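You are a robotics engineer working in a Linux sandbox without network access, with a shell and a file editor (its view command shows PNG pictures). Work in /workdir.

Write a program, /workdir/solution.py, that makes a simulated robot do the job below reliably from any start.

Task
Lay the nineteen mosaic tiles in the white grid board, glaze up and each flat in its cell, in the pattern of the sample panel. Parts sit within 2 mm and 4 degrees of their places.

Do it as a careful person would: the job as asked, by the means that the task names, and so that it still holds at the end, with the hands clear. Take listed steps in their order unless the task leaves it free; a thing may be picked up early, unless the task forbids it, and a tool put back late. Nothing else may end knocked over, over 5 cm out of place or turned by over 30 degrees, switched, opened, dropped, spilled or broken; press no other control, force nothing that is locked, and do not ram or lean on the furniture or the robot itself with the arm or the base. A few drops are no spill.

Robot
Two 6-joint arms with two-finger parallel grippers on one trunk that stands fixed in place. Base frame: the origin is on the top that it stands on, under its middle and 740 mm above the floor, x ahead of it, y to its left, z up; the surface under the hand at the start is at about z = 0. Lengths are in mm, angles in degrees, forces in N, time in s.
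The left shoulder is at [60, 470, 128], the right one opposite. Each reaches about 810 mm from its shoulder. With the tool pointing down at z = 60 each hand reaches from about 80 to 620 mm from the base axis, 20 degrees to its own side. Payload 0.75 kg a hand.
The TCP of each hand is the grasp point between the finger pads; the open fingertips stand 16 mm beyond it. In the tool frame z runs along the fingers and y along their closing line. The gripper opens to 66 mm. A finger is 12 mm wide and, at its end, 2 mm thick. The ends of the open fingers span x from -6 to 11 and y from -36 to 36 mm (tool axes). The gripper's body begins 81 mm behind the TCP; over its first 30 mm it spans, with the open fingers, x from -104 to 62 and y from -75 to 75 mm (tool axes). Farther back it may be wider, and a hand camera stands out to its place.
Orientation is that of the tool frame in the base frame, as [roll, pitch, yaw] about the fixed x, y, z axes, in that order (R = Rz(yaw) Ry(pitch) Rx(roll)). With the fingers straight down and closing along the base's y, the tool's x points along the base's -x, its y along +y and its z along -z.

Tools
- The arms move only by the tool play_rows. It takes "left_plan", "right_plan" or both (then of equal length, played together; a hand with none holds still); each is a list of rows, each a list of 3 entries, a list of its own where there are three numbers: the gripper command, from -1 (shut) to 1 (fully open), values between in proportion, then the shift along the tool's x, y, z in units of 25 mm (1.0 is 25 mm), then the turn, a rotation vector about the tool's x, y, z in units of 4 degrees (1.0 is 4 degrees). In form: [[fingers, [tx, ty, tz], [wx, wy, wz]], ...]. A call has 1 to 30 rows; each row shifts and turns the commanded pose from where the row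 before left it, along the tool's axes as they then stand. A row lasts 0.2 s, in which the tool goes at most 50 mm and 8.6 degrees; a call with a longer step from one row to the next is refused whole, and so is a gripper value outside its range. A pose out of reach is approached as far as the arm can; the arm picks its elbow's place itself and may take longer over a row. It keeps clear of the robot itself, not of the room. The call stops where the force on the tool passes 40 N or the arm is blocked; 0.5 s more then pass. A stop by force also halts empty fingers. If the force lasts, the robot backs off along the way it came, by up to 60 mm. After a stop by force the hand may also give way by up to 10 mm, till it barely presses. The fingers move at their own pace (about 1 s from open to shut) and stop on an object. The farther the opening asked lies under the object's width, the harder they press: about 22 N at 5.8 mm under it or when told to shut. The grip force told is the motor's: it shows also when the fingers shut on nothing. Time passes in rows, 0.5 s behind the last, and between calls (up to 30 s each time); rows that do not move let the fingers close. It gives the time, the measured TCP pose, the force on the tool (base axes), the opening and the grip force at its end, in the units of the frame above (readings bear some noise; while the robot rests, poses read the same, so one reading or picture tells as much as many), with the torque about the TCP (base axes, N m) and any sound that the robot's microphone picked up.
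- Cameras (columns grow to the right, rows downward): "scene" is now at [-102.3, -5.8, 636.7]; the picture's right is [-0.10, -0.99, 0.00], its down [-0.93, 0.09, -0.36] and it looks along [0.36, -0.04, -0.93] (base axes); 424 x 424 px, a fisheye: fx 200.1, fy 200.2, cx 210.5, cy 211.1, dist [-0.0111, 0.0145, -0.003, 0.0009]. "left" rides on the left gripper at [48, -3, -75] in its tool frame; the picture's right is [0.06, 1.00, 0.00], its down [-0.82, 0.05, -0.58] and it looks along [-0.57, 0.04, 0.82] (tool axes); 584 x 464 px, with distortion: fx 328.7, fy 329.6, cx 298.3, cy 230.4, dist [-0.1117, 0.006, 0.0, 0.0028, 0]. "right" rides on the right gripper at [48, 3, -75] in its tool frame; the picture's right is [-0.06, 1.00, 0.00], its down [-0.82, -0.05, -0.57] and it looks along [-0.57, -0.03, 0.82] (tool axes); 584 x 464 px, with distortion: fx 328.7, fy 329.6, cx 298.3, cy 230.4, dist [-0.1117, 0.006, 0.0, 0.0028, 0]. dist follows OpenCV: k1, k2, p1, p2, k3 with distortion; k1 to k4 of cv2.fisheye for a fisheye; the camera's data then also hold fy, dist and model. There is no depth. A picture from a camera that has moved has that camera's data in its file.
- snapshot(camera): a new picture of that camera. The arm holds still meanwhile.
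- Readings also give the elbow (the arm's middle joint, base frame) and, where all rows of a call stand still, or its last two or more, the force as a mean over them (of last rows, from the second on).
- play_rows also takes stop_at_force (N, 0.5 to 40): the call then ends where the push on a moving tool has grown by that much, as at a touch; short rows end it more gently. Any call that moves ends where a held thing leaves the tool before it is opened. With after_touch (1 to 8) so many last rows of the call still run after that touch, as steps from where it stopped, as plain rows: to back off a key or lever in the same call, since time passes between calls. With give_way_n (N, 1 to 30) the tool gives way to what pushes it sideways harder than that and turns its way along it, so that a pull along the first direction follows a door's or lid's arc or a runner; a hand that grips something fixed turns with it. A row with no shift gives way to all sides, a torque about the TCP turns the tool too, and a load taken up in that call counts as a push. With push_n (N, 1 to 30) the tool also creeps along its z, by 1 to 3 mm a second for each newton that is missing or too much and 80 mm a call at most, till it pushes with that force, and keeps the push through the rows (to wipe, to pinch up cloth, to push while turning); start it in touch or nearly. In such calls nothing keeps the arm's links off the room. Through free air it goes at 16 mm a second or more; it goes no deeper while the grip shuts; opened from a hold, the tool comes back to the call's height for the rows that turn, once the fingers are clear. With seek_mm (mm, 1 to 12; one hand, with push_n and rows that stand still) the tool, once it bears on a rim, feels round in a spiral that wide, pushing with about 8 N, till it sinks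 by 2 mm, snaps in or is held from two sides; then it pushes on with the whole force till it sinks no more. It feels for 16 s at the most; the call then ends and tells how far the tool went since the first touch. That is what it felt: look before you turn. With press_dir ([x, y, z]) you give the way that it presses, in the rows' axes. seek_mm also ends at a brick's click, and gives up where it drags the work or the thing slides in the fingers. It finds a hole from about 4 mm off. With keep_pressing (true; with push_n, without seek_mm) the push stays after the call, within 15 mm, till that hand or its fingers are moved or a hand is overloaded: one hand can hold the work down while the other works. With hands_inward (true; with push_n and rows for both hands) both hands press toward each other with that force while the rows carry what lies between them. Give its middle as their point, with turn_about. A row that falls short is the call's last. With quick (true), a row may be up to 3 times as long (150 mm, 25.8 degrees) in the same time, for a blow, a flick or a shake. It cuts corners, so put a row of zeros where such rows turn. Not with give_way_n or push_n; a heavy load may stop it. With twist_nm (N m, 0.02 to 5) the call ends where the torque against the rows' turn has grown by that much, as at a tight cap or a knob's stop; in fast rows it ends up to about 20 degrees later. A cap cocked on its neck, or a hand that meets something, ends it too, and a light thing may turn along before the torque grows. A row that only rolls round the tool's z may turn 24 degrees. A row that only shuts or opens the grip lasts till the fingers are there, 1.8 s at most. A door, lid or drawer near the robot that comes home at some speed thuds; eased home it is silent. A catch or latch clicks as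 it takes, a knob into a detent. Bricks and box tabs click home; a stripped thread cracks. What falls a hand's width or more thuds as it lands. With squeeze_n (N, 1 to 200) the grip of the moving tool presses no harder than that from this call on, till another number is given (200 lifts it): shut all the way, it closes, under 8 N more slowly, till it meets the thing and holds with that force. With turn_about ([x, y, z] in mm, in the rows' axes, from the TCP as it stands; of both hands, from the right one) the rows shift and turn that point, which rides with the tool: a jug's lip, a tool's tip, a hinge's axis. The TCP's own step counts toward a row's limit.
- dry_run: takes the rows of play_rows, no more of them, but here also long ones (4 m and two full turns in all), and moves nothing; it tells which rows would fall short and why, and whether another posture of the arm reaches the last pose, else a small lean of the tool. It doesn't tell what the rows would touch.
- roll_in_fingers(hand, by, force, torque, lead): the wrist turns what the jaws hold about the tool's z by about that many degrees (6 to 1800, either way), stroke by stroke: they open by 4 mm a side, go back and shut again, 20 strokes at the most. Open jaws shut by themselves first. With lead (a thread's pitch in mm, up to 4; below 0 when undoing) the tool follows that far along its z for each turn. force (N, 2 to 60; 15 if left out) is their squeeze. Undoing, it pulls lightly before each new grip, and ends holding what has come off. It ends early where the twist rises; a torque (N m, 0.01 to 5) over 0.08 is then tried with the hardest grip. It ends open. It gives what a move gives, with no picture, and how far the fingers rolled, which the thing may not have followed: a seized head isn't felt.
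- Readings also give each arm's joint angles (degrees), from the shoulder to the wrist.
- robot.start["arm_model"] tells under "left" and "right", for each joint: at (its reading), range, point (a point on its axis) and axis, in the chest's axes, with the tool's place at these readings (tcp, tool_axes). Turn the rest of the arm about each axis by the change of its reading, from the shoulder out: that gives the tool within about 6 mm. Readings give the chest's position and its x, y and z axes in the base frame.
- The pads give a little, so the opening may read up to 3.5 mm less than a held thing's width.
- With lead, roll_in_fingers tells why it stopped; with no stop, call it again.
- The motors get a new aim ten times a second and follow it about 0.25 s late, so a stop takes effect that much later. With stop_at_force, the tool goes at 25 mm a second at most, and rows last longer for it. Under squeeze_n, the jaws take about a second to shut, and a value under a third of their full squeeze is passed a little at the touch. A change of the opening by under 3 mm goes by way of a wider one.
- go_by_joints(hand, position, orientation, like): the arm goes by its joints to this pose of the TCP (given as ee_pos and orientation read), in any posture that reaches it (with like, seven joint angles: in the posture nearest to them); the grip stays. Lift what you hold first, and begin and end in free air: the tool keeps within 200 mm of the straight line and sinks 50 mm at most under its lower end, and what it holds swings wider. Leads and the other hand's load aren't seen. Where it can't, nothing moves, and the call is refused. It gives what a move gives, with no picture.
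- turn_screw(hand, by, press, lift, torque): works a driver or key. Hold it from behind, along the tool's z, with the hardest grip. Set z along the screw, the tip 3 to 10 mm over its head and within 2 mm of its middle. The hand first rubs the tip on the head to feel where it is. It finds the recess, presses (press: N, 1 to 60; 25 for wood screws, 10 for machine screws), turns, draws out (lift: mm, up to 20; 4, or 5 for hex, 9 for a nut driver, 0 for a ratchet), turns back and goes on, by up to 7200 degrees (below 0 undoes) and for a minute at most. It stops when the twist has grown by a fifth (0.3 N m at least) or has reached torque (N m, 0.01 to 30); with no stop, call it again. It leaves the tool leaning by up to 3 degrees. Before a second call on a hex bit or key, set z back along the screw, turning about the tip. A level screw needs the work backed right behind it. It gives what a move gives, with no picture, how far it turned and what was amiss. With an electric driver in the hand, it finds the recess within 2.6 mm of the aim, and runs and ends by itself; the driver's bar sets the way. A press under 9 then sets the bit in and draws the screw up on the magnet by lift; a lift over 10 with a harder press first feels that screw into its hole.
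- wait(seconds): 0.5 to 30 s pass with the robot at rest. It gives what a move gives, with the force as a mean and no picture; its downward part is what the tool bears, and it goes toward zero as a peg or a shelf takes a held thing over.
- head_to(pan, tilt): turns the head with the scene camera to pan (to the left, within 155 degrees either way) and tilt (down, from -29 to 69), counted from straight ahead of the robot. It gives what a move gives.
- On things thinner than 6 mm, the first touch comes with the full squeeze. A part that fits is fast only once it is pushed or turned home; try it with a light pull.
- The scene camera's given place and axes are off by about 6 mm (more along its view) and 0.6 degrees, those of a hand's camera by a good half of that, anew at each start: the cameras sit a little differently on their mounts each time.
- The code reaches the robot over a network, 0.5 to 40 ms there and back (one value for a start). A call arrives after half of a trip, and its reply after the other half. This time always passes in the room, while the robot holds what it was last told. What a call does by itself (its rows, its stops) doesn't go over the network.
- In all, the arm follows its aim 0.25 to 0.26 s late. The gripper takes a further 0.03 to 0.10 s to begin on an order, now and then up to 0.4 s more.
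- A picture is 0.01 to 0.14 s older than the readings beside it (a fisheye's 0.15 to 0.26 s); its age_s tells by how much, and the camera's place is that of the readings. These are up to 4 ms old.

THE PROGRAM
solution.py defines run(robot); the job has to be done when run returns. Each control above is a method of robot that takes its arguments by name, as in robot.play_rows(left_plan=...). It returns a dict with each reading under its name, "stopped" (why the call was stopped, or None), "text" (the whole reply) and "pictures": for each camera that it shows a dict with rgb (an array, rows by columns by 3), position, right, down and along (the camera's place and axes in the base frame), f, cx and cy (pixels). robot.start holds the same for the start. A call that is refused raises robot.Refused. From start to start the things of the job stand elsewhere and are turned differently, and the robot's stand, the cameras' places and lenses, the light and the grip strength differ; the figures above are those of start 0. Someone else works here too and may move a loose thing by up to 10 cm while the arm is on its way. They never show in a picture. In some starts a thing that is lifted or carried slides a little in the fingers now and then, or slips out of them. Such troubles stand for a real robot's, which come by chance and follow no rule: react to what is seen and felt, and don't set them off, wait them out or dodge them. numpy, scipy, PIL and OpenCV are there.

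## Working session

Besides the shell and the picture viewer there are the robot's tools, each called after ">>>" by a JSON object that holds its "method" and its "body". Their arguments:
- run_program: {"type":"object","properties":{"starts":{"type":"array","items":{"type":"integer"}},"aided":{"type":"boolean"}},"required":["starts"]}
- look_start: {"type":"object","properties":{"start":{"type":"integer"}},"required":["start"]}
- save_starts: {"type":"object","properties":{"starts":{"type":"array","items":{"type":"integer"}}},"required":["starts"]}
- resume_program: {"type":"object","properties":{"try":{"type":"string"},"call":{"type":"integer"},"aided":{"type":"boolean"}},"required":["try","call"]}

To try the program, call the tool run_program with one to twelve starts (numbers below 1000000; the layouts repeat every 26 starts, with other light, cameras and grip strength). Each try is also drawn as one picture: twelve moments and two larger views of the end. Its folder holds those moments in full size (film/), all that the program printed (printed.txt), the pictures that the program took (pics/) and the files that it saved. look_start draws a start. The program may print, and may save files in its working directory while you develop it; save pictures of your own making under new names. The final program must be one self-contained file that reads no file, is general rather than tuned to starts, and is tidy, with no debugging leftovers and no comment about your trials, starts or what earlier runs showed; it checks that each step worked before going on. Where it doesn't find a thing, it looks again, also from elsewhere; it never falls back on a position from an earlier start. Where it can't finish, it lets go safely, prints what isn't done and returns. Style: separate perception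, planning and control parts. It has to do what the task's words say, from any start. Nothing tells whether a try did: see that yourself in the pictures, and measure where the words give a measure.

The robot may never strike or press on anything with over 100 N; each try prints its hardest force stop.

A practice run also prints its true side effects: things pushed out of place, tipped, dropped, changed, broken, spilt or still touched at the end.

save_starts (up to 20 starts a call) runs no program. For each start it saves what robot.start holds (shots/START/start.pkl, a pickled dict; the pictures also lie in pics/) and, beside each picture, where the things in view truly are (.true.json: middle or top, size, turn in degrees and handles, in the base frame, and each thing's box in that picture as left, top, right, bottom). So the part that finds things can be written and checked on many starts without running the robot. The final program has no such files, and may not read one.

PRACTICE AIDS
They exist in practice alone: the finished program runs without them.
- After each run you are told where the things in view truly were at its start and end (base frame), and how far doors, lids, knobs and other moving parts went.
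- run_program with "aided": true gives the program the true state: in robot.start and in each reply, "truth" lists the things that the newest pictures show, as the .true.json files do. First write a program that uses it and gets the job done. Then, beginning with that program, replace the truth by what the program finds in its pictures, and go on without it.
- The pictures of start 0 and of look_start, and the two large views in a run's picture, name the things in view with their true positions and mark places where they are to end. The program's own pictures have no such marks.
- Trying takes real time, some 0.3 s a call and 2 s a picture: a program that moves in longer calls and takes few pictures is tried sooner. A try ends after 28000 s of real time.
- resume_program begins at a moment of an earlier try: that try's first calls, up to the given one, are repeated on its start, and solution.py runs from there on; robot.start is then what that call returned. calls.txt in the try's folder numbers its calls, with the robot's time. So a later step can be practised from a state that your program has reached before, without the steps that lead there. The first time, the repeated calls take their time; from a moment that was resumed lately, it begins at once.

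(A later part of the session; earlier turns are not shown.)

```bash
cd /workdir && cat src/a_geometry.py src/b1_camera.py src/b2_models.py
```

```text
import itertools
from collections import Counter
from dataclasses import dataclass, field, replace
from functools import cached_property

import cv2
import numpy as np
from scipy.optimize import least_squares
from scipy.spatial.distance import cdist
from scipy.spatial.transform import Rotation

# ======================================================================
# Geometry. Lengths are in mm, angles in radians, poses are 4 x 4 matrices.
# ======================================================================

DEG = np.pi / 180
SIDES = ("left", "right")


def pose(position=(0, 0, 0), rotation=None):
    result = np.eye(4)
    result[:3, 3] = position
    if rotation is not None:
        result[:3, :3] = rotation
    return result


def turn(axis, angle):
    """The pose that turns about the x, y or z axis (0, 1 or 2)."""
    i, j = (axis + 1) % 3, (axis + 2) % 3
    result = np.eye(4)
    result[i, i] = result[j, j] = np.cos(angle)
    result[j, i] = np.sin(angle)
    result[i, j] = -result[j, i]
    return result


def shift(x=0.0, y=0.0, z=0.0):
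    return pose((x, y, z))


def inverse(frame):
    return pose(-frame[:3, :3].T @ frame[:3, 3], frame[:3, :3].T)


def apply(frame, points):
    return np.asarray(points, float) @ frame[:3, :3].T + frame[:3, 3]


def motion(vector):
    """The pose of a shift (first three numbers) and a rotation vector (last three)."""
    return pose(vector[:3], cv2.Rodrigues(np.array(vector[3:], float))[0])


def rotation_vector(rotation):
    return Rotation.from_matrix(rotation[:3, :3]).as_rotvec()


def difference(target, origin):
    """Shift and rotation vector, in the outer axes, that lead from origin to target."""
    return np.r_[target[:3, 3] - origin[:3, 3], rotation_vector(target[:3, :3] @ origin[:3, :3].T)]


def wrap(angle, period=2 * np.pi):
    return (angle + period / 2) % period - period / 2


def unit(vectors):
    return vectors / (np.linalg.norm(vectors, axis=-1, keepdims=True) + 1e-12)


def yaw_of(frame):
    return np.arctan2(-frame[0, 1], frame[1, 1])


def tilt_of(frame):
    return np.arccos(min(1.0, abs(frame[2, 2])))


def tool_down(position, yaw, pitch=0.0):
    """A tool that points down, its camera facing along yaw; pitch lifts the camera."""
    return pose(position) @ turn(2, yaw) @ turn(1, np.pi + pitch)


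class Kinematics:
    """Closed-form model of one arm: waist, shoulder, elbow and a three-joint wrist."""

    UPPER, ELBOW_OFFSET, FOREARM, HAND = 300.0, 60.0, 300.0, 199.7
    LOW = np.array([-170, -98, 28, -80, 14, -166]) * DEG
    HIGH = np.array([170, 66, 170, 80, 120, 166]) * DEG

    def __init__(self, shoulder):
        self.shoulder = np.array(shoulder, float)

    def forward(self, q):
        return (pose(self.shoulder) @ turn(2, q[0]) @ turn(1, q[1])
                @ shift(self.ELBOW_OFFSET, 0, self.UPPER) @ turn(1, q[2] - np.pi / 2)
                @ shift(self.FOREARM) @ turn(0, q[3]) @ turn(1, q[4]) @ turn(0, q[5])
                @ shift(self.HAND) @ turn(1, np.pi / 2))

    def joints(self, tool):
        """Joint angles for a tool pose; the arm is stretched if the pose is too far."""
        wrist = tool[:3, 3] - self.HAND * tool[:3, 2] - self.shoulder
        radius, span = np.hypot(wrist[0], wrist[1]), np.linalg.norm(wrist)
        upper = np.hypot(self.UPPER, self.ELBOW_OFFSET)
        bend = (upper ** 2 + span ** 2 - self.FOREARM ** 2) / (2 * upper * span)
        lean = np.arctan2(radius, wrist[2]) - np.arccos(np.clip(bend, -1, 1))
        waist = np.arctan2(wrist[1], wrist[0])
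        shoulder = lean - np.arctan2(self.ELBOW_OFFSET, self.UPPER)
        forearm = np.arctan2(radius - upper * np.sin(lean), wrist[2] - upper * np.cos(lean))
        w = (turn(2, waist) @ turn(1, forearm - np.pi / 2)).T[:3, :3] @ (tool @ turn(1, -np.pi / 2))[:3, :3]
        return np.array([waist, shoulder, forearm - shoulder, np.arctan2(w[1, 0], -w[2, 0]),
                         np.arccos(np.clip(w[0, 0], -1, 1)), np.arctan2(w[0, 1], w[0, 2])])

    def leeway(self, q):
        """How far the joint that is nearest to its limit can still turn."""
        return min((q - self.LOW).min(), (self.HIGH - q).min())

    def jacobian(self, q, point):
        """Motion of a point of the tool, and the tool's turn, for each joint."""
        at = self.forward(q) @ point
        return np.column_stack([difference(self.forward(q + 1e-5 * e) @ point, at) / 1e-5 for e in np.eye(6)])

    def levers(self, q):
        """Level distances (m) from the shoulder, elbow and wrist to the tool."""
        hand = self.HAND * (np.cos(q[4]) * np.sin(q[1] + q[2]) + np.sin(q[4]) * np.cos(q[3]) * np.cos(q[1] + q[2]))
        forearm = self.FOREARM * np.sin(q[1] + q[2])
        upper = self.UPPER * np.sin(q[1]) + self.ELBOW_OFFSET * np.cos(q[1])
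        return np.array([upper, forearm, hand]) / 1000

    def error(self, q, terms):
        """True minus read joint angles, from six offsets and the give of three joints under gravity."""
        upper, forearm, hand = self.levers(q)
        give = terms[6:] * [upper + 0.6 * forearm + 0.3 * hand, forearm + 0.5 * hand, hand]
        return terms[:6] + [0, give[0], give[1], 0, give[2], 0]

    def polar(self, tool):
        """Azimuth, radius and height about the shoulder, and the tool's yaw from that azimuth."""
        x, y, _ = tool[:3, 3] - self.shoulder
        azimuth, roll = np.arctan2(y, x), self.joints(tool)[5]
        return np.array([azimuth, np.hypot(x, y), tool[2, 3], wrap(yaw_of(tool) - azimuth + roll) - roll])

    def from_polar(self, azimuth, radius, z, yaw):
        return shift(*self.shoulder[:2]) @ turn(2, azimuth) @ shift(radius, 0, z) @ turn(2, yaw)

    def sweep(self, start, end, step, angle_step=6 * DEG):
        """Poses from start to end on a spiral about the shoulder, without winding the wrist up."""
        a, b = self.polar(start), self.polar(end)
        lean_a, lean_b = (turn(2, -yaw_of(t))[:3, :3] @ t[:3, :3] for t in (start, end))
        lean = rotation_vector(lean_b @ lean_a.T)
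        d = b - a
        length = np.linalg.norm([d[0] * max(a[1], b[1]), d[1], d[2]])
        angle = np.hypot(max(abs(d[0] + d[3]), abs(d[3])), np.linalg.norm(lean))
        count = int(1.2 * max(length / step, angle / angle_step)) + 1
        shares = np.arange(1, count + 1) / count
        return [self.from_polar(*(a + t * d)) @ motion(np.r_[0, 0, 0, t * lean]) @ pose(rotation=lean_a)
                for t in shares - 0.1 * np.sin(2 * np.pi * shares)]

    def elbow(self, q):
        return apply(pose(self.shoulder) @ turn(2, q[0]) @ turn(1, q[1]), (0, 0, self.UPPER))


# ======================================================================
# Perception: pictures and the fitting of edge models to them
# ======================================================================

class View:
    """A picture with its lens and the pose of its camera; cast is the camera's tint on white things."""

    def __init__(self, picture, cast=1.0):
        self.rgb = np.ascontiguousarray(np.divide(picture["rgb"], cast), dtype=np.float32)
        self.smooth = cv2.GaussianBlur(self.rgb, (0, 0), 0.7)
        self.height, self.width = self.rgb.shape[:2]
        self.focal = np.array([picture["f"], picture.get("fy", picture["f"])])
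        self.centre = np.array([picture["cx"], picture["cy"]])
        self.fisheye = picture.get("model") == "fisheye"
        self.distortion = np.array(picture.get("dist", np.zeros(5)), float)
        u, _, v = np.linalg.svd(np.column_stack([picture[k] for k in ("right", "down", "along")]))
        self.camera = pose(picture["position"], u @ v)
        self.hidden = np.zeros((self.height, self.width), np.uint8)

    def pixels(self, points):
        """Pixels of points that are given in the camera's own frame."""
        x, y, z = points[..., 0], points[..., 1], points[..., 2]
        if self.fisheye:
            radius = np.hypot(x, y) + 1e-9
            angle = np.arctan2(radius, z)
            scale = angle * np.polyval(np.r_[self.distortion[::-1], 1], angle ** 2) / radius
            return np.stack([x * scale, y * scale], -1) * self.focal + self.centre
        k1, k2, p1, p2, k3 = self.distortion
        x, y = x / np.maximum(z, 1.0), y / np.maximum(z, 1.0)
        r2 = np.minimum(x * x + y * y, 2.5)
        scale = 1 + r2 * (k1 + r2 * (k2 + r2 * k3))
        bent = np.stack([x * scale + 2 * p1 * x * y + p2 * (r2 + 2 * x * x),
                         y * scale + p1 * (r2 + 2 * y * y) + 2 * p2 * x * y], -1)
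        return bent * self.focal + self.centre

    def project(self, points, frame=np.eye(4)):
        return self.pixels(apply(inverse(self.camera) @ frame, points))

    def rays(self, pixels):
        """Directions, in the base frame, in which pixels look."""
        matrix = np.array([[self.focal[0], 0, self.centre[0]], [0, self.focal[1], self.centre[1]], [0, 0, 1]])
        undistort = cv2.fisheye.undistortPoints if self.fisheye else cv2.undistortPoints
        flat = undistort(np.array(pixels, float).reshape(-1, 1, 2), matrix, self.distortion)[:, 0]
        return unit(np.c_[flat, np.ones(len(flat))]) @ self.camera[:3, :3].T

    def onto_level(self, pixels, z):
        rays, eye = self.rays(pixels), self.camera[:3, 3]
        return eye + rays * ((z - eye[2]) / np.minimum(rays[:, 2], -0.05))[:, None]

    def sample(self, pixels, image=None, border=cv2.BORDER_REPLICATE):
        image = self.smooth if image is None else image
        grid = np.clip(pixels, -9999, 9999).astype(np.float32)
        grid = grid.reshape(-1, grid.shape[-2], 2)
        values = cv2.remap(image, grid[..., 0], grid[..., 1], cv2.INTER_LINEAR, borderMode=border)
        return values.reshape(pixels.shape[:-1] + image.shape[2:])

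    def sees(self, pixels, hidden=None):
        hidden = self.hidden if hidden is None else hidden
        column, row = np.round(np.clip(pixels, -9999, 9999)).astype(int).reshape(-1, 2).T
        inside = (column > 2) & (row > 2) & (column < self.width - 3) & (row < self.height - 3)
        free = hidden[np.clip(row, 0, self.height - 1), np.clip(column, 0, self.width - 1)] == 0
        return (inside & free).reshape(pixels.shape[:-1])

    def hide(self, outline, frame, margin, mask=None):
        """Marks the picture of a convex body as hidden."""
        mask = self.hidden if mask is None else mask
        points = apply(inverse(self.camera) @ frame, outline)
        if points[:, 2].min() > 5:
            hull = cv2.convexHull(np.round(np.clip(self.pixels(points), -4000, 4000)).astype(np.int32))
            cv2.fillConvexPoly(mask, hull, 1)
            if margin:
                cv2.polylines(mask, [hull], True, 1, 2 * margin)


STEP, FALL, BAND, RISE = range(4)
GREY = (1 / 3, 1 / 3, 1 / 3)


@dataclass
class Edges:
    """Points on the edges of a model. Going outward the picture changes in any way (STEP), loses
    a tint (FALL), turns brighter (RISE), or lacks the tint from the inner to the outer point (BAND)."""
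    inner: np.ndarray
    outer: np.ndarray
    along: np.ndarray
    outward: np.ndarray
    kind: np.ndarray
    tint: np.ndarray
    label: np.ndarray
    slack: np.ndarray

    @classmethod
    def of(cls, inner, along, outward, kind, outer=None, tint=GREY, label=0, slack=0.0):
        count = len(inner)
        rows = [np.broadcast_to(a, (count, 3)) for a in (inner, inner if outer is None else outer, along, outward)]
        return cls(*rows, np.broadcast_to(kind, count), np.broadcast_to(tint, (count, 3)),
                   np.broadcast_to(label, count), np.broadcast_to(slack, count))

    @classmethod
    def join(cls, parts):
        return cls(*(np.concatenate(column) for column in zip(*(vars(p).values() for p in parts))))

    def __getitem__(self, index):
        return Edges(*(column[index] for column in vars(self).values()))

    def __len__(self):
        return len(self.inner)

    def moved(self, frame):
        rotation = frame[:3, :3].T
        return Edges(apply(frame, self.inner), apply(frame, self.outer), self.along @ rotation,
                     self.outward @ rotation, self.kind, self.tint, self.label, self.slack)


@dataclass(eq=False)
class Fit:
    frame: np.ndarray
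    edges: Edges
    support: np.ndarray
    covariance: np.ndarray

    @property
    def score(self):
        return float(self.support.mean()) if len(self.support) else 0.0


def edge_response(view, frame, edges, reach):
    """For each edge point: its pixel, its outward normal, and how well the picture shows that
    kind of edge at each offset along the normal."""
    at = view.project(edges.inner, frame)
    tangent = unit(view.project(edges.inner + edges.along, frame) - at)
    normal = tangent[:, ::-1] * [1, -1]
    normal *= np.sign(np.sum(normal * (view.project(edges.inner + edges.outward, frame) - at), 1))[:, None]
    band = np.clip(np.sum(normal * (view.project(edges.outer, frame) - at), 1), 0, 30)
    offsets = np.arange(-reach, reach + 0.01, 0.5)

    def slope(start):
        across = at[:, None] + normal[:, None] * (start[:, None] + np.arange(-reach - 1, reach + 1.01, 0.5))[..., None]
        colours = np.mean([view.sample(across + k * tangent[:, None]) for k in (-2, 0, 2)], 0)
        return colours[:, 4:] - colours[:, :-4], (colours[:, 4:] + colours[:, :-4]) / 2

    spread = np.where(edges.kind == BAND, np.maximum(2.6 - band, 0) / 2, 0)
    change, level = slope(-spread)
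    fall = -np.sum(change * edges.tint[:, None], 2) / (level.mean(2) + 30)
    chroma = change - level * (change.sum(2) / (level.sum(2) + 1))[..., None]
    step = np.sqrt(np.mean(change ** 2 + 3 * chroma ** 2, 2)) / (level.mean(2) + 30)
    change, level = slope(band + spread)
    rise = change.mean(2) / (level.mean(2) + 30)
    fall, rise = np.maximum(fall, 0), np.maximum(rise, 0)
    kind = edges.kind[:, None]
    dark_band = 0.7 * np.sqrt(fall * rise) + 0.25 * fall + 0.05 * rise
    strength = np.select([kind == STEP, kind == FALL, kind == BAND], [step, fall, dark_band], rise)
    return at, normal, offsets, strength


def best_offsets(offsets, strength, width):
    """The most likely peak of each response, and how distinct it is (0 to 1)."""
    peak = np.zeros_like(strength, bool)
    peak[:, 1:-1] = (strength[:, 1:-1] >= strength[:, :-2]) & (strength[:, 1:-1] > strength[:, 2:])
    liked = peak * np.sqrt(strength) * np.exp(-0.5 * (offsets / width) ** 2)
    rows, k = np.arange(len(strength)), np.clip(liked.argmax(1), 1, len(offsets) - 2)
    before, top, after = (strength[rows, k + d] for d in (-1, 0, 1))
    fine = np.clip(0.5 * (before - after) / np.minimum(before - 2 * top + after, -1e-9), -0.5, 0.5)
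    return offsets[k] + 0.5 * fine, peak[rows, k] * top ** 2 / (top ** 2 + 0.04 ** 2)


def fit_model(view, model, frame, spread, reaches, prior=None, pivot=np.eye(4)):
    """Moves a model so that its edges lie on the picture's. model(frame) gives the visible edges;
    spread holds the standard deviations of the prior pose, about the pivot in the model's frame."""
    prior = frame if prior is None else prior
    stiffness = np.diag(1 / np.square(spread))
    covariance = np.linalg.inv(stiffness)
    for reach in reaches:
        edges = model(frame)
        if len(edges) < 4:
            return Fit(frame, edges, np.zeros(len(edges)), covariance)
        at, normal, offsets, strength = edge_response(view, frame, edges, reach)
        offset, clarity = best_offsets(offsets, strength, 0.7 * reach)
        wanted = np.sum(at * normal, 1) + offset
        local = apply(inverse(pivot), edges.inner)
        frame = frame @ pivot
        slopes = np.column_stack([np.sum((view.project(local, frame @ motion(e * h)) - at) * normal, 1) / h
                                  for e, h in zip(np.eye(6), [0.01] * 3 + [1e-4] * 3)])
        noise = np.hypot(1.0, edges.slack * np.linalg.norm(slopes[:, :3], axis=1))
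        for scale in np.geomspace(max(reach / 2, 1.0), max(reach / 8, 0.8), 4):
            residual = wanted - np.sum(view.project(local, frame) * normal, 1)
            weight = clarity / (1 + (residual / (scale * noise)) ** 2) ** 1.5 / noise ** 2
            pull = inverse(frame) @ prior @ pivot
            covariance = np.linalg.inv(slopes.T @ (slopes * weight[:, None]) + stiffness)
            frame = frame @ motion(covariance @ (slopes.T @ (weight * residual)
                                                 + stiffness @ np.r_[pull[:3, 3], rotation_vector(pull)]))
        residual = wanted - np.sum(view.project(local, frame) * normal, 1)
        frame = frame @ inverse(pivot)
    return Fit(frame, edges, clarity * np.exp(-0.5 * (residual / (1.2 * noise)) ** 2), covariance)


# ======================================================================
# Perception: the shapes of the fingers, a tile and the grid board
# ======================================================================

FINGERTIP = np.array([4.4, 0.0, 16.0])      # middle of the fingers' ends, in the tool's frame
FINGERTIP_WIDTH = 10.0
FINGER_BACK = np.array([0.225, 0.38, -1.0])  # the edges of a finger, from its end toward the hand
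FINGER_PALM = np.array([-0.335, 0.085, -1.0])

TILE_RADIUS = 25.5                           # middle to flat side
TILE_THICKNESS = 10.5                        # a tile's frame lies in the middle of its glazed top
GLAZE_DEPTH = 2.3
GLAZE_ROUNDING = 2.2
GLAZES = {"white": GREY, "green": (0.12, 0.62, 0.26), "blue": (0.06, 0.33, 0.61), "orange": (0.6, 0.35, 0.05)}

PITCH = 55.2                                 # the board's frame lies on the floor of its middle cell
BOARD_HALF = np.array([150.0, 140.0])
BOARD_FLOOR = 16.0
RIB = np.array([[-1.7, 0.0], [-0.5, 3.6], [0.5, 3.6], [1.7, 0.0]])

FLATS = np.array([[np.cos(a), np.sin(a), 0] for a in np.arange(6) * 60 * DEG])
UP = np.array([0.0, 0.0, 1.0])
CELLS = np.array([a * FLATS[0] + b * FLATS[1] for a in range(-2, 3) for b in range(-2, 3) if abs(a + b) <= 2]) * PITCH
NEIGHBOURS = [[next((j for j, other in enumerate(CELLS) if np.linalg.norm(cell + PITCH * flat - other) < 1), None)
               for flat in FLATS] for cell in CELLS]


def hexagon(radius, z=0.0):
    return (FLATS + np.roll(FLATS, 1, 0)) * radius * 2 / 3 + z * UP


TILE_BODY = np.r_[hexagon(TILE_RADIUS), hexagon(TILE_RADIUS, -TILE_THICKNESS)]


def seat(cell):
    """Pose, in the board's frame, of a tile that lies in a cell."""
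    return pose(CELLS[cell] + TILE_THICKNESS * UP)


def finger_corners(width, sign):
    half = FINGERTIP_WIDTH / 2
    return FINGERTIP + [half, sign * width / 2, 0], FINGERTIP + [-half, sign * width / 2, 0]


def finger_edges(width):
    parts, steps = [], (np.arange(8)[:, None] + 0.7) / 8.4
    for sign in (-1, 1):
        mirror = np.array([1, sign, 1])
        front, rear = finger_corners(width, sign)
        for start, run, outward in ((front + [0, 0.2 * sign, 0], 20 * FINGER_BACK, (1, 1, 0)),
                                    (front - [1, 0, 0], rear - front + [2, 0, 0], (0, -1, 0)),
                                    (rear, 25 * FINGER_PALM, (-1, -1, 0))):
            parts.append(Edges.of(start + steps * run * mirror, unit(run * mirror), mirror * outward, RISE))
    return Edges.join(parts)


def finger_outline(width, sign):
    mirror = np.array([1, sign, 1])
    front, rear = finger_corners(width, sign)
    back = np.array([0, 20, 40, 60, 80])[:, None]
    return np.r_[front + back * FINGER_BACK * mirror, rear + back * FINGER_PALM * mirror,
                 [rear + [-20, sign * 45, -75]]]


def tile_edges(eye, colour, near_kind, count=7, slack=0.0):
    """The outline of a tile as seen from a point in its frame. A brown side that faces the eye shows
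    as a BAND on the table, by its foot (RISE) in the air, and by its top (FALL) in the board."""
    side = np.repeat(np.arange(6), count)
    normal = FLATS[side]
    along = np.cross(UP, normal)
    rim = np.tile(np.linspace(-11, 11, count), 6)[:, None] * along + normal * TILE_RADIUS
    beyond = normal @ eye - TILE_RADIUS
    slant = np.arctan2(np.maximum(-beyond, 0), eye[2] + GLAZE_DEPTH)[:, None]
    top = rim - normal * GLAZE_ROUNDING * (1 - np.cos(slant)) + UP * (GLAZE_ROUNDING * np.sin(slant) - GLAZE_DEPTH)
    foot = rim - UP * TILE_THICKNESS
    inner = np.where(beyond[:, None] > 0, foot, top) if near_kind == RISE else top
    far_kind, tint = STEP, GLAZES[colour]
    if near_kind == FALL and colour != "white":
        far_kind, tint = FALL, 1.4 * unit(np.subtract(tint, GREY))
    return Edges.of(inner, along, normal, np.where(beyond > 0.06 * eye[2], near_kind, far_kind), foot, tint, side, slack)


def rib_edges(eye, taken):
    """The ribs that have no tile beside them, as dark bands seen from a point in the board's frame."""
    ribs = np.array([(i, k) for i in range(len(CELLS)) for k, j in enumerate(NEIGHBOURS[i])
                     if (j is None or j > i) and i not in taken and j not in taken], int).reshape(-1, 2)
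    cell, side = np.repeat(ribs, 4, 0).T
    normal = FLATS[side]
    along = np.cross(UP, normal)
    middle = CELLS[cell] + normal * PITCH / 2 + along * np.tile([-9, -3, 3, 9], len(ribs))[:, None]
    bearing = (RIB[:, 0] - np.sum((eye - middle) * normal, 1)[:, None]) / (eye[2] - RIB[:, 1])
    first, last = RIB[bearing.argmin(1)], RIB[bearing.argmax(1)]
    return Edges.of(middle + normal * first[:, :1] + UP * first[:, 1:], along, normal, BAND,
                    middle + normal * last[:, :1] + UP * last[:, 1:], label=-1)


def rim_edges():
    parts = []
    for axis, sign in itertools.product((0, 1), (-1, 1)):
        outward, along = sign * np.eye(3)[axis], np.eye(3)[1 - axis]
        points = outward * (BOARD_HALF[axis] - 0.4) + np.linspace(-130, 130, 18)[:, None] * along
        parts.append(Edges.of(points, along, outward, STEP, label=-2, slack=0.8))
    return Edges.join(parts)


def board_edges(view, frame, laid, doubtful=()):
    """The visible edges of the board with its tiles (laid maps cells to colours)."""
    eye = apply(inverse(frame), view.camera[:3, 3])
    covered = view.hidden.copy()
    for cell in [*laid, *doubtful]:
        view.hide(TILE_BODY, frame @ seat(cell), 3, covered)
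    low = Edges.join([rib_edges(eye, {*laid, *doubtful}), rim_edges()])
    parts = [low[view.sees(view.project(low.inner, frame), covered) & view.sees(view.project(low.outer, frame), covered)]]
    for cell, colour in laid.items():
        rim = tile_edges(eye - seat(cell)[:3, 3], colour, FALL, 4, 0.35).moved(seat(cell))
        rim.label = np.full(len(rim), cell)
        parts.append(rim[view.sees(view.project(rim.inner, frame))])
    edges = Edges.join(parts)
    return edges[apply(inverse(view.camera) @ frame, edges.inner)[:, 2] > 30]


def fit_board(view, frame, laid, spread, reaches, doubtful=(), pivot=np.eye(4), prior=None):
    return fit_model(view, lambda f: board_edges(view, f, laid, doubtful), frame, spread, reaches, prior, pivot)


def fit_tile(view, frame, colour, spread, reaches, near_kind=BAND, pivot=np.eye(4)):
    def model(f):
        edges = tile_edges(apply(inverse(f), view.camera[:3, 3]), colour, near_kind)
        return edges[view.sees(view.project(edges.inner, f))]
    return fit_model(view, model, frame, spread, reaches, pivot=pivot)


def fit_fingers(view, tool, width, spread=5.0):
    """Where the tool truly is in a hand camera's picture; the cameras sit loosely on their mounts."""
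    edges = finger_edges(width)
    starts = [tool @ shift(0, y, z) for y, z in ((0, 0), (-4, 0), (4, 0), (0, -6), (0, 6))]
    fits = [fit_model(view, lambda f: edges, start, [spread] * 3 + [0.002] * 3, (20, 10, 5, 3), tool) for start in starts]
    return max(fits, key=lambda fit: fit.score)


def hide_fingers(view, tool, width, margin=5):
    for sign in (-1, 1):
        view.hide(finger_outline(width, sign), tool, margin)
```

```bash
cd /workdir && cat src/b3_search.py
```

```text
# ======================================================================
# Perception: finding the board, the sample panel and the loose tiles
# ======================================================================

PANEL = shift(z=146) @ turn(2, -90 * DEG) @ turn(0, 65 * DEG)   # the pattern's middle over the table
PANEL_BOX = np.array([[-158, -175, -200], [158, 190, 6]])
TILE_LEVEL = 18.0                                               # rough height of a loose tile's top
LEANING = 9 * DEG
STEEPEST = 37 * DEG                                             # at which a tile can lean on a batt
BATT_HEIGHT = 15.0


@dataclass(eq=False)
class Tile:
    frame: np.ndarray
    colour: str
    distance: float                                             # from the camera that saw it
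    clutter: np.ndarray = field(default_factory=lambda: np.zeros((0, 3)))   # points, in its frame, of what is beside it
    setbacks: list = field(default_factory=list)                # tool poses of the grips that failed
    in_cell: bool = False                                       # seen from two sides to lie in or on a cell

    @property
    def place(self):
        return self.frame[:3, 3]

    def update(self, sighting, better=True):
        """Takes a better sighting's pose. White doesn't replace a colour, since it may be glare."""
        if better:
            self.frame, self.distance, self.clutter = sighting.frame, sighting.distance, sighting.clutter
        if sighting.colour != "white":
            self.colour = sighting.colour

    def neighbours(self, frames):
        return [frame for frame in frames if frame is not self.frame and np.linalg.norm(frame[:2, 3] - self.place[:2]) < 80]


def contrast(view):
    """Near 1 where a line or a border runs through the picture, near 0 on plain surfaces."""
    logs = np.log(view.rgb + 20)
    variance = cv2.GaussianBlur(logs ** 2, (0, 0), 0.9) - cv2.GaussianBlur(logs, (0, 0), 0.9) ** 2
    return np.tanh(np.sqrt(np.maximum(variance, 0).mean(2)) / 0.1)


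def lattice_pattern():
    """Points on the joints of the nineteen hexagons, and points inside them."""
    joints = np.array([cell + flat * PITCH / 2 + np.cross(UP, flat) * along
                       for cell in CELLS for flat in FLATS for along in (-8, 8)])
    return np.unique(joints.round(1) + 0.0, axis=0), np.concatenate([CELLS + 8 * flat for flat in FLATS[::2]])


def best_place(view, lines, plain, corners, yaws, step=3.0):
    """The place and yaw on the table at which a pattern of lines and plain spots shows best."""
    points = np.r_[lines, plain]
    weights = np.r_[np.full(len(lines), 1 / len(lines)), np.full(len(plain), -1 / len(plain))]
    heights = np.round(points[:, 2] / 2) * 2
    margin = int(np.linalg.norm(points[:, :2], axis=1).max() / step) + 2
    rows, columns = ((np.subtract(corners[1], corners[0])) / step).astype(int)
    grid = np.dstack(np.mgrid[-margin:rows + margin, -margin:columns + margin]) * step + corners[0]
    image = contrast(view)
    plans = {z: view.sample(view.project(np.dstack([grid, np.full(grid.shape[:2], z)])), image) for z in set(heights)}
    best = -np.inf, None
    for yaw in yaws:
        cells = np.round(apply(turn(2, yaw), points)[:, :2] / step).astype(int) + margin
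        score = sum(np.float32(w) * plans[z][i:i + rows, j:j + columns] for w, z, (i, j) in zip(weights, heights, cells))
        if score.max() > best[0]:
            i, j = np.unravel_index(score.argmax(), score.shape)
            best = float(score.max()), shift(*grid[i + margin, j + margin]) @ turn(2, yaw)
    return best


def find_board(view, yaws):
    """The board's rough pose in the scene camera's picture, or None."""
    joints, inside = lattice_pattern()
    signs = np.array(list(itertools.product((-1, 1), (-1, 1), (0,))))
    margins = np.concatenate([signs * spot for spot in ((105, 115, 0), (132, 120, 0), (132, 85, 0))])
    lines, plain = np.r_[joints, rim_edges().inner[::2]], np.r_[inside, margins]
    score, frame = best_place(view, lines + (BOARD_FLOOR + 2) * UP, plain + BOARD_FLOOR * UP,
                              ((130, -320), (600, 320)), yaws)
    return frame @ shift(z=BOARD_FLOOR) if score > 0.2 else None


def find_panel(view):
    """The pose of the sample panel's pattern in the scene camera's picture, or None."""
    joints, inside = lattice_pattern()
    score, frame = best_place(view, apply(PANEL, joints), apply(PANEL, inside),
                              ((380, -380), (760, 380)), np.arange(-24, 25, 2) * DEG)
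    return frame @ PANEL if score > 0.2 else None


def table_reach(view, outward, nearest, across):
    """How far the table reaches along an axis: to the line at which the colour changes most."""
    distances = np.arange(nearest, 900, 2.5)
    lines = distances[:, None, None] * outward + np.linspace(*across, 60)[:, None] * np.abs(outward)[[1, 0, 2]]
    logs = np.log(view.sample(view.project(lines)) + 20)
    return distances[4 + np.linalg.norm(np.median(logs[8:] - logs[:-8], 1), axis=1).argmax()]


def find_table(view):
    """The table's far, left and right edges, as the two corners of a rectangle."""
    x, y, _ = np.eye(3)
    return np.array([[-np.inf, -table_reach(view, -y, 500, (0, 650))],
                     [table_reach(view, x, 620, (-500, 550)), table_reach(view, y, 500, (0, 650))]])


def face_colour(view, frame, radius=13):
    pixels = view.project(np.r_[hexagon(radius), hexagon(radius / 2), [np.zeros(3)]], frame)
    seen = view.sees(pixels)
    return np.median(view.sample(pixels)[seen if seen.any() else ~seen], 0)


def glaze_of(colour):
    """Names a glaze by its hue. Strong glare can make any of them look white."""
    red, green, blue = colour
    if red > 1.55 * green:
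        return "orange"
    if blue > 1.035 * max(red, green):
        return "blue"
    return "green" if green > 1.08 * red else "white"


def read_pattern(view, panel):
    """The glaze of each cell of the sample panel."""
    colours = np.array([face_colour(view, panel @ pose(cell)) for cell in CELLS])
    white = colours[colours.min(1).argmax()]
    return ["white" if min(colour) > 0.66 else glaze_of(colour) for colour in colours / white]


def plain_patches(view):
    """Outlines, in pixels, of even and convex patches of about a tile's size."""
    logs = np.log(cv2.GaussianBlur(view.rgb, (0, 0), 1.0) + 20)
    grey = logs.mean(2, keepdims=True)
    channels = np.dstack([grey, 1.5 * (logs - grey)])
    slope = np.sqrt(np.sum(cv2.Sobel(channels, -1, 1, 0) ** 2 + cv2.Sobel(channels, -1, 0, 1) ** 2, 2)) / 8
    for limit in (0.05, 0.032, 0.02, 0.013, 0.009):
        even = cv2.morphologyEx(((slope < limit) & (view.hidden == 0)).astype(np.uint8), cv2.MORPH_OPEN, np.ones((5, 5)))
        contours, tree = cv2.findContours(even, cv2.RETR_CCOMP, cv2.CHAIN_APPROX_SIMPLE)
        for contour, links in zip(contours, tree[0] if contours else ()):
            area, hull = cv2.contourArea(contour), cv2.convexHull(contour)
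            if links[3] < 0 and area > 150 and area > 0.8 * cv2.contourArea(hull):
                outline = hull[:, 0].astype(float)
                outline += 3 * unit(outline - outline.mean(0))
                if 800 < cv2.contourArea(view.onto_level(outline, TILE_LEVEL)[:, :2].astype(np.float32)) < 4200:
                    yield outline


def tile_guesses(view, outline):
    """Poses of a tile with this outline: lying flat, and the two ways of leaning."""
    ground = view.onto_level(outline, TILE_LEVEL)[:, :2]
    moments = cv2.moments(ground.astype(np.float32))
    middle = np.array([moments["m10"], moments["m01"]]) / moments["m00"]
    spreads, axes = np.linalg.eigh(np.array([[moments["mu20"], moments["mu11"]], [moments["mu11"], moments["mu02"]]]))
    stretch = axes * np.sqrt(spreads / moments["m00"]) @ axes.T / (0.527 * TILE_RADIUS)
    angles = np.arange(72) * 5 * DEG
    extent = ((ground - middle) @ np.linalg.inv(stretch) @ [np.cos(angles), np.sin(angles)]).max(0)
    flat = pose((*middle, TILE_LEVEL)) @ turn(2, np.angle(-extent @ np.exp(6j * angles)) / 6)
    corners = hexagon(TILE_RADIUS)
    shown = np.c_[(corners @ flat[:3, :3].T)[:, :2] @ stretch + middle, np.full(6, TILE_LEVEL)]
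    shown = apply(inverse(view.camera), shown)
    _, turns, _, _ = cv2.solvePnPGeneric(corners, shown[:, :2] / shown[:, 2:], np.eye(3), None, flags=cv2.SOLVEPNP_IPPE)
    leaning = [pose(flat[:3, 3], view.camera[:3, :3] @ cv2.Rodrigues(t)[0]) for t in turns]
    return flat, [frame for frame in leaning if frame[2, 2] > np.cos(50 * DEG)]


def levelled(frame):
    return pose(frame[:3, 3]) @ turn(2, yaw_of(frame))


def best_tile_fit(view, guesses, colour, spread):
    """Fits a loose tile, which lies flat unless leaning explains its outline clearly better."""
    scale = view.focal[0] / np.linalg.norm(guesses[0][:3, 3] - view.camera[:3, 3])
    reaches = np.geomspace(max(1.5 * spread * scale, 5), 3, 5)
    flat = fit_tile(view, levelled(guesses[0]), colour, [8, 8, 8, 1.2 * DEG, 1.2 * DEG, 0.3], reaches)
    free = max((fit_tile(view, guess, colour, [8, 8, 8, 0.25, 0.25, 0.3], reaches) for guess in guesses),
               key=lambda fit: fit.score)
    if tilt_of(free.frame) > STEEPEST and is_tile(flat):
        return flat
    if tilt_of(free.frame) < LEANING:
        flat = max(flat, fit_tile(view, levelled(free.frame), colour, [8, 8, 8, 1.2 * DEG, 1.2 * DEG, 0.3], (4, 3, 3)),
                   key=lambda fit: fit.score)
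        return flat if free.score < flat.score + 0.12 else free
    return flat if free.score < flat.score + 0.04 else free


def is_tile(fit):
    sides = [fit.support[fit.edges.label == side] for side in range(6)]
    clear = sum(len(side) >= 3 and side.mean() > 0.45 for side in sides)
    return fit.score > 0.62 and clear >= 5 and tilt_of(fit.frame) < 48 * DEG and -8 < fit.frame[2, 3] < 55


def clutter_beside(view, frame):
    """Points, in the frame of a tile on the table, of a batt or the board beside it; they are paler than the table."""
    if tilt_of(frame) > LEANING or frame[2, 3] > TILE_LEVEL + 1:
        return np.zeros((0, 3))
    grid = np.dstack([*np.mgrid[-22:23, -22:23] * 2.5, np.full((45, 45), BATT_HEIGHT - TILE_THICKNESS)])
    covered, pixels = view.hidden.copy(), view.project(grid, frame)
    view.hide(TILE_BODY, frame, 2, covered)
    seen = view.sees(pixels, covered)
    red, light, _ = np.moveaxis(np.log(view.sample(pixels) + 10), 2, 0)
    hue = light - red
    pale = seen & (light > np.percentile(light[seen], 55) + 0.14) & (hue > np.percentile(hue[seen], 50) + 0.05)
    pale &= hue > np.percentile(hue[seen & (light >= np.percentile(light[seen], 97))], 50) - 0.05
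    _, patches = cv2.connectedComponents(pale.astype(np.uint8))
    points = grid[pale & (np.bincount(patches.ravel())[patches] > 30) & (np.linalg.norm(grid, axis=2) < 47)]
    return np.concatenate([points - depth * UP for depth in (0, 5, 10)])


def describe(view, frame):
    distance = np.linalg.norm(frame[:3, 3] - view.camera[:3, 3])
    return Tile(frame, glaze_of(face_colour(view, frame)), distance, clutter_beside(view, frame))


def find_tiles(view, wanted):
    """The tiles in a hand camera's picture, as far as wanted(pose, colour) asks for them."""
    found = []
    for outline in plain_patches(view):
        flat, leaning = tile_guesses(view, outline)
        place = flat[:3, 3]
        near = [fit for fit in found if np.linalg.norm(fit.frame[:2, 3] - place[:2]) < 22]
        if np.linalg.norm(place - view.camera[:3, 3]) > 520 or any(fit.score > 0.85 for fit in near):
            continue
        colour = glaze_of(face_colour(view, flat))
        if not wanted(flat, colour):
            continue
        fit = best_tile_fit(view, [flat] + leaning, colour, 3)
        if is_tile(fit) and wanted(fit.frame, colour) and all(fit.score > other.score for other in near):
            found = [other for other in found if other not in near] + [fit]
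    return [describe(view, fit.frame) for fit in found]


def refit_tile(view, frame, colour, spread):
    """Fits a loose tile near a known pose; None if it isn't there."""
    fit = best_tile_fit(view, [frame], colour, spread)
    return fit.frame if is_tile(fit) and np.linalg.norm(fit.frame[:3, 3] - frame[:3, 3]) < 3 * spread + 3 else None


def fit_held(view, tool, held, colour, fresh):
    """Pose of the tile in the fingers, or None. The fingers square it up but let it slide and swing;
    once seen, it is taken to have moved only as far as the picture clearly shows."""
    pivot = turn(2, np.arctan2(-held[1, 0], held[1, 1]))

    def attempt(start, spread, reaches):
        frame = tool @ held @ pivot @ start @ inverse(pivot)
        return fit_tile(view, frame, colour, np.multiply(spread, [1, 1, 1, DEG, DEG, DEG]), reaches, RISE, pivot)

    fit = kept = attempt(np.eye(4), [0.5, 0.15, 0.7, 0.3, 1.0, 0.3] if fresh else [0.03] * 6, (8, 5, 3, 3) if fresh else (3,))
    slid = [shift(z=z) for z in (0, -3, -6, 3)], [0.1, 0.05, 3, 0.1, 0.3, 0.1], (6, 4, 3)
    swung = ([pose(slide) @ turn(1, swing) for slide in ((0, 0, 0), (-6, 0, 0), (6, 0, 0), (0, 0, -4))
              for swing in (0, -0.25, 0.25, -0.5, 0.5)], [3, 3, 3, 6, 6, 2.3], (14, 8, 5, 3, 3))
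    for starts, spread, reaches in (slid, swung):
        if fit.score < (0.75 if fresh else 0.5):
            rival = max((attempt(start, spread, reaches) for start in starts), key=lambda fit: fit.score)
            fit = rival if rival.score > fit.score + (0.14 if fresh else 0.25) else fit
    trace('held fit', round(kept.score, 2), round(fit.score, 2), len(fit.edges))
    if fit.score < (0.58 if fresh else 0.4) or len(fit.edges) < 24:
        return None
    return held if fit is kept and not fresh else inverse(tool) @ fit.frame


def locate_board(view, guess, laid, radius, doubtful=()):
    """The board's exact pose, searched for within a radius of a guess; or None."""
    def attempt(start, rough):
        scale = view.focal[0] / (view.camera[2, 3] - BOARD_FLOOR) / 1.3
        spread = [rough] * 3 + [rough * 0.003 + 0.01] * 3
        reaches = np.geomspace(max(rough * scale, 4), 3, 5 if rough > 3 else 2)
        return fit_board(view, start, laid, spread, reaches, doubtful, pivot)

    def merit(fit):
        return (fit.support.sum() + 3) / (len(fit.edges) + 10)

    pivot = pose(apply(inverse(guess), view.onto_level([view.centre], BOARD_FLOOR)[0]) * [1, 1, 0])
    fit = attempt(guess, 5)
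    if fit.score < 0.8 or radius > 15:
        starts = [cell * 0.26 for cell in CELLS if np.linalg.norm(cell) * 0.26 <= max(radius, 15)]
        fit = max([fit] + [attempt(guess @ pose(start), 11) for start in starts], key=merit)
    for _ in range(3):
        rival = max((attempt(fit.frame @ pose(PITCH * flat), 1) for flat in FLATS), key=merit)
        if merit(rival) < merit(fit) + 0.02:
            break
        fit = rival
    fit = attempt(fit.frame, 2)
    offset = np.linalg.norm((fit.frame @ pivot)[:3, 3] - (guess @ pivot)[:3, 3])
    trace('board fit', round(fit.score, 2), len(fit.edges), 'rival', round(merit(rival) - merit(fit), 2), 'offset', round(offset, 1))
    return fit if fit.score > 0.62 and len(fit.edges) > (40 if offset > 4 else 22) and offset < radius + 10 else None


def cell_taken_for(view, board, laid, frame, colour):
    """The cell, empty or with its tile laid, that looks like a loose tile in this pose; or None."""
    eye, corners = apply(inverse(board), view.camera[:3, 3]), apply(inverse(board) @ frame, hexagon(TILE_RADIUS))
    for cell, middle in enumerate(CELLS):
        level = TILE_THICKNESS if cell in laid else 4.0
        hits = eye + (corners - eye) * (eye[2] - level) / (eye[2] - corners[:, 2:])
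        if cdist(hits, middle + hexagon(TILE_RADIUS, level)).min(1).mean() < 8.5 and colour in ("white", laid.get(cell)):
            return cell
    return None


def parallax(eye, place):
    """How far a point at a place seems to shift over the ground for each mm that it is raised."""
    return (place - eye)[:2] / (eye - place)[2]


def apparent_offset(view, place, colour):
    """Shift and turn from a place to a tile that is taken to lie level at its height; or None."""
    def attempt(start):
        return fit_tile(view, place @ pose(start), colour, [3, 3, 0.1, 0.004, 0.004, 0.08], (6, 4, 3, 3), near_kind=FALL)

    fit = attempt(np.zeros(3))
    if fit.score < 0.82:
        rival = max(map(attempt, CELLS * 4 / PITCH), key=lambda fit: fit.score)
        fit = rival if rival.score > fit.score + 0.05 else fit
    offset = inverse(place) @ fit.frame
    trace('apparent', colour, round(fit.score, 2), len(fit.edges), offset[:2, 3], round(yaw_of(offset) / DEG, 1))
    return np.r_[offset[:2, 3], yaw_of(offset)] if fit.score > 0.5 and len(fit.edges) > 28 else None


def parallaxes(sights, cell):
    return [parallax(apply(inverse(board), view.camera[:3, 3]), seat(cell)[:3, 3]) for view, board in sights]


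def shows_depth(sights, cell):
    """Whether two pictures both show a cell whole, steeply enough, and from different directions."""
    slopes = parallaxes(sights, cell)
    return (all(view.sees(view.project(hexagon(TILE_RADIUS), board @ seat(cell))).all() for view, board in sights)
            and np.linalg.norm(slopes, axis=1).max() < 1.3 and np.linalg.norm(slopes[0] - slopes[1]) > 0.45)


def seating(sights, cell, colour):
    """The pose of a tile relative to its seat, from two pictures with the board's pose in each;
    None if no tile is near it. The height comes from the parallax between the pictures."""
    offsets = [apparent_offset(view, board @ seat(cell), colour) for view, board in sights]
    if any(offset is None for offset in offsets):
        return None
    slopes = parallaxes(sights, cell)
    base = slopes[0] - slopes[1]
    height = (offsets[0] - offsets[1])[:2] @ base / (base @ base)
    x, y, yaw = np.mean(offsets, 0) - np.r_[height * np.mean(slopes, 0), 0]
    return shift(x, y, height) @ turn(2, yaw) if -3.5 < height < 9 else None


def is_seated(offset, slack):
    return (offset is not None and np.hypot(*offset[:2, 3]) < 1.5 * slack and abs(offset[2, 3]) < 1.3 * slack
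            and abs(yaw_of(offset)) < 3.5 * DEG)


def calibrate(sightings, board):
    """Each arm's joint errors, and the board's pose, from sightings of the board. A sighting is
    (side, kinematics, joints as read, pose of the tool in the board's frame)."""
    joint_spread = np.array([1.5, 0.8, 0.8, 3.0, 1.2, 3.0, 1.0, 1.0, 1.0]) * DEG
    spread = np.r_[joint_spread, joint_spread, 10, 10, 1.2 * DEG]
    noise = np.array([0.6] * 3 + [0.2 * DEG] * 3)

    def unpack(scaled):
        values = scaled * spread
        return dict(zip(SIDES, values[:18].reshape(2, 9))), board @ shift(*values[18:20]) @ turn(2, values[20])

    def residuals(scaled):
        errors, frame = unpack(scaled)
        return np.r_[np.ravel([difference(frame @ tool, kin.forward(q + kin.error(q, errors[side]))) / noise
                               for side, kin, q, tool in sightings]), scaled]

    result = least_squares(residuals, np.zeros(len(spread)), loss="soft_l1", f_scale=2.0, xtol=1e-4, ftol=1e-4)
    return (*unpack(result.x), np.abs(result.fun[:-len(spread)]).max())
```

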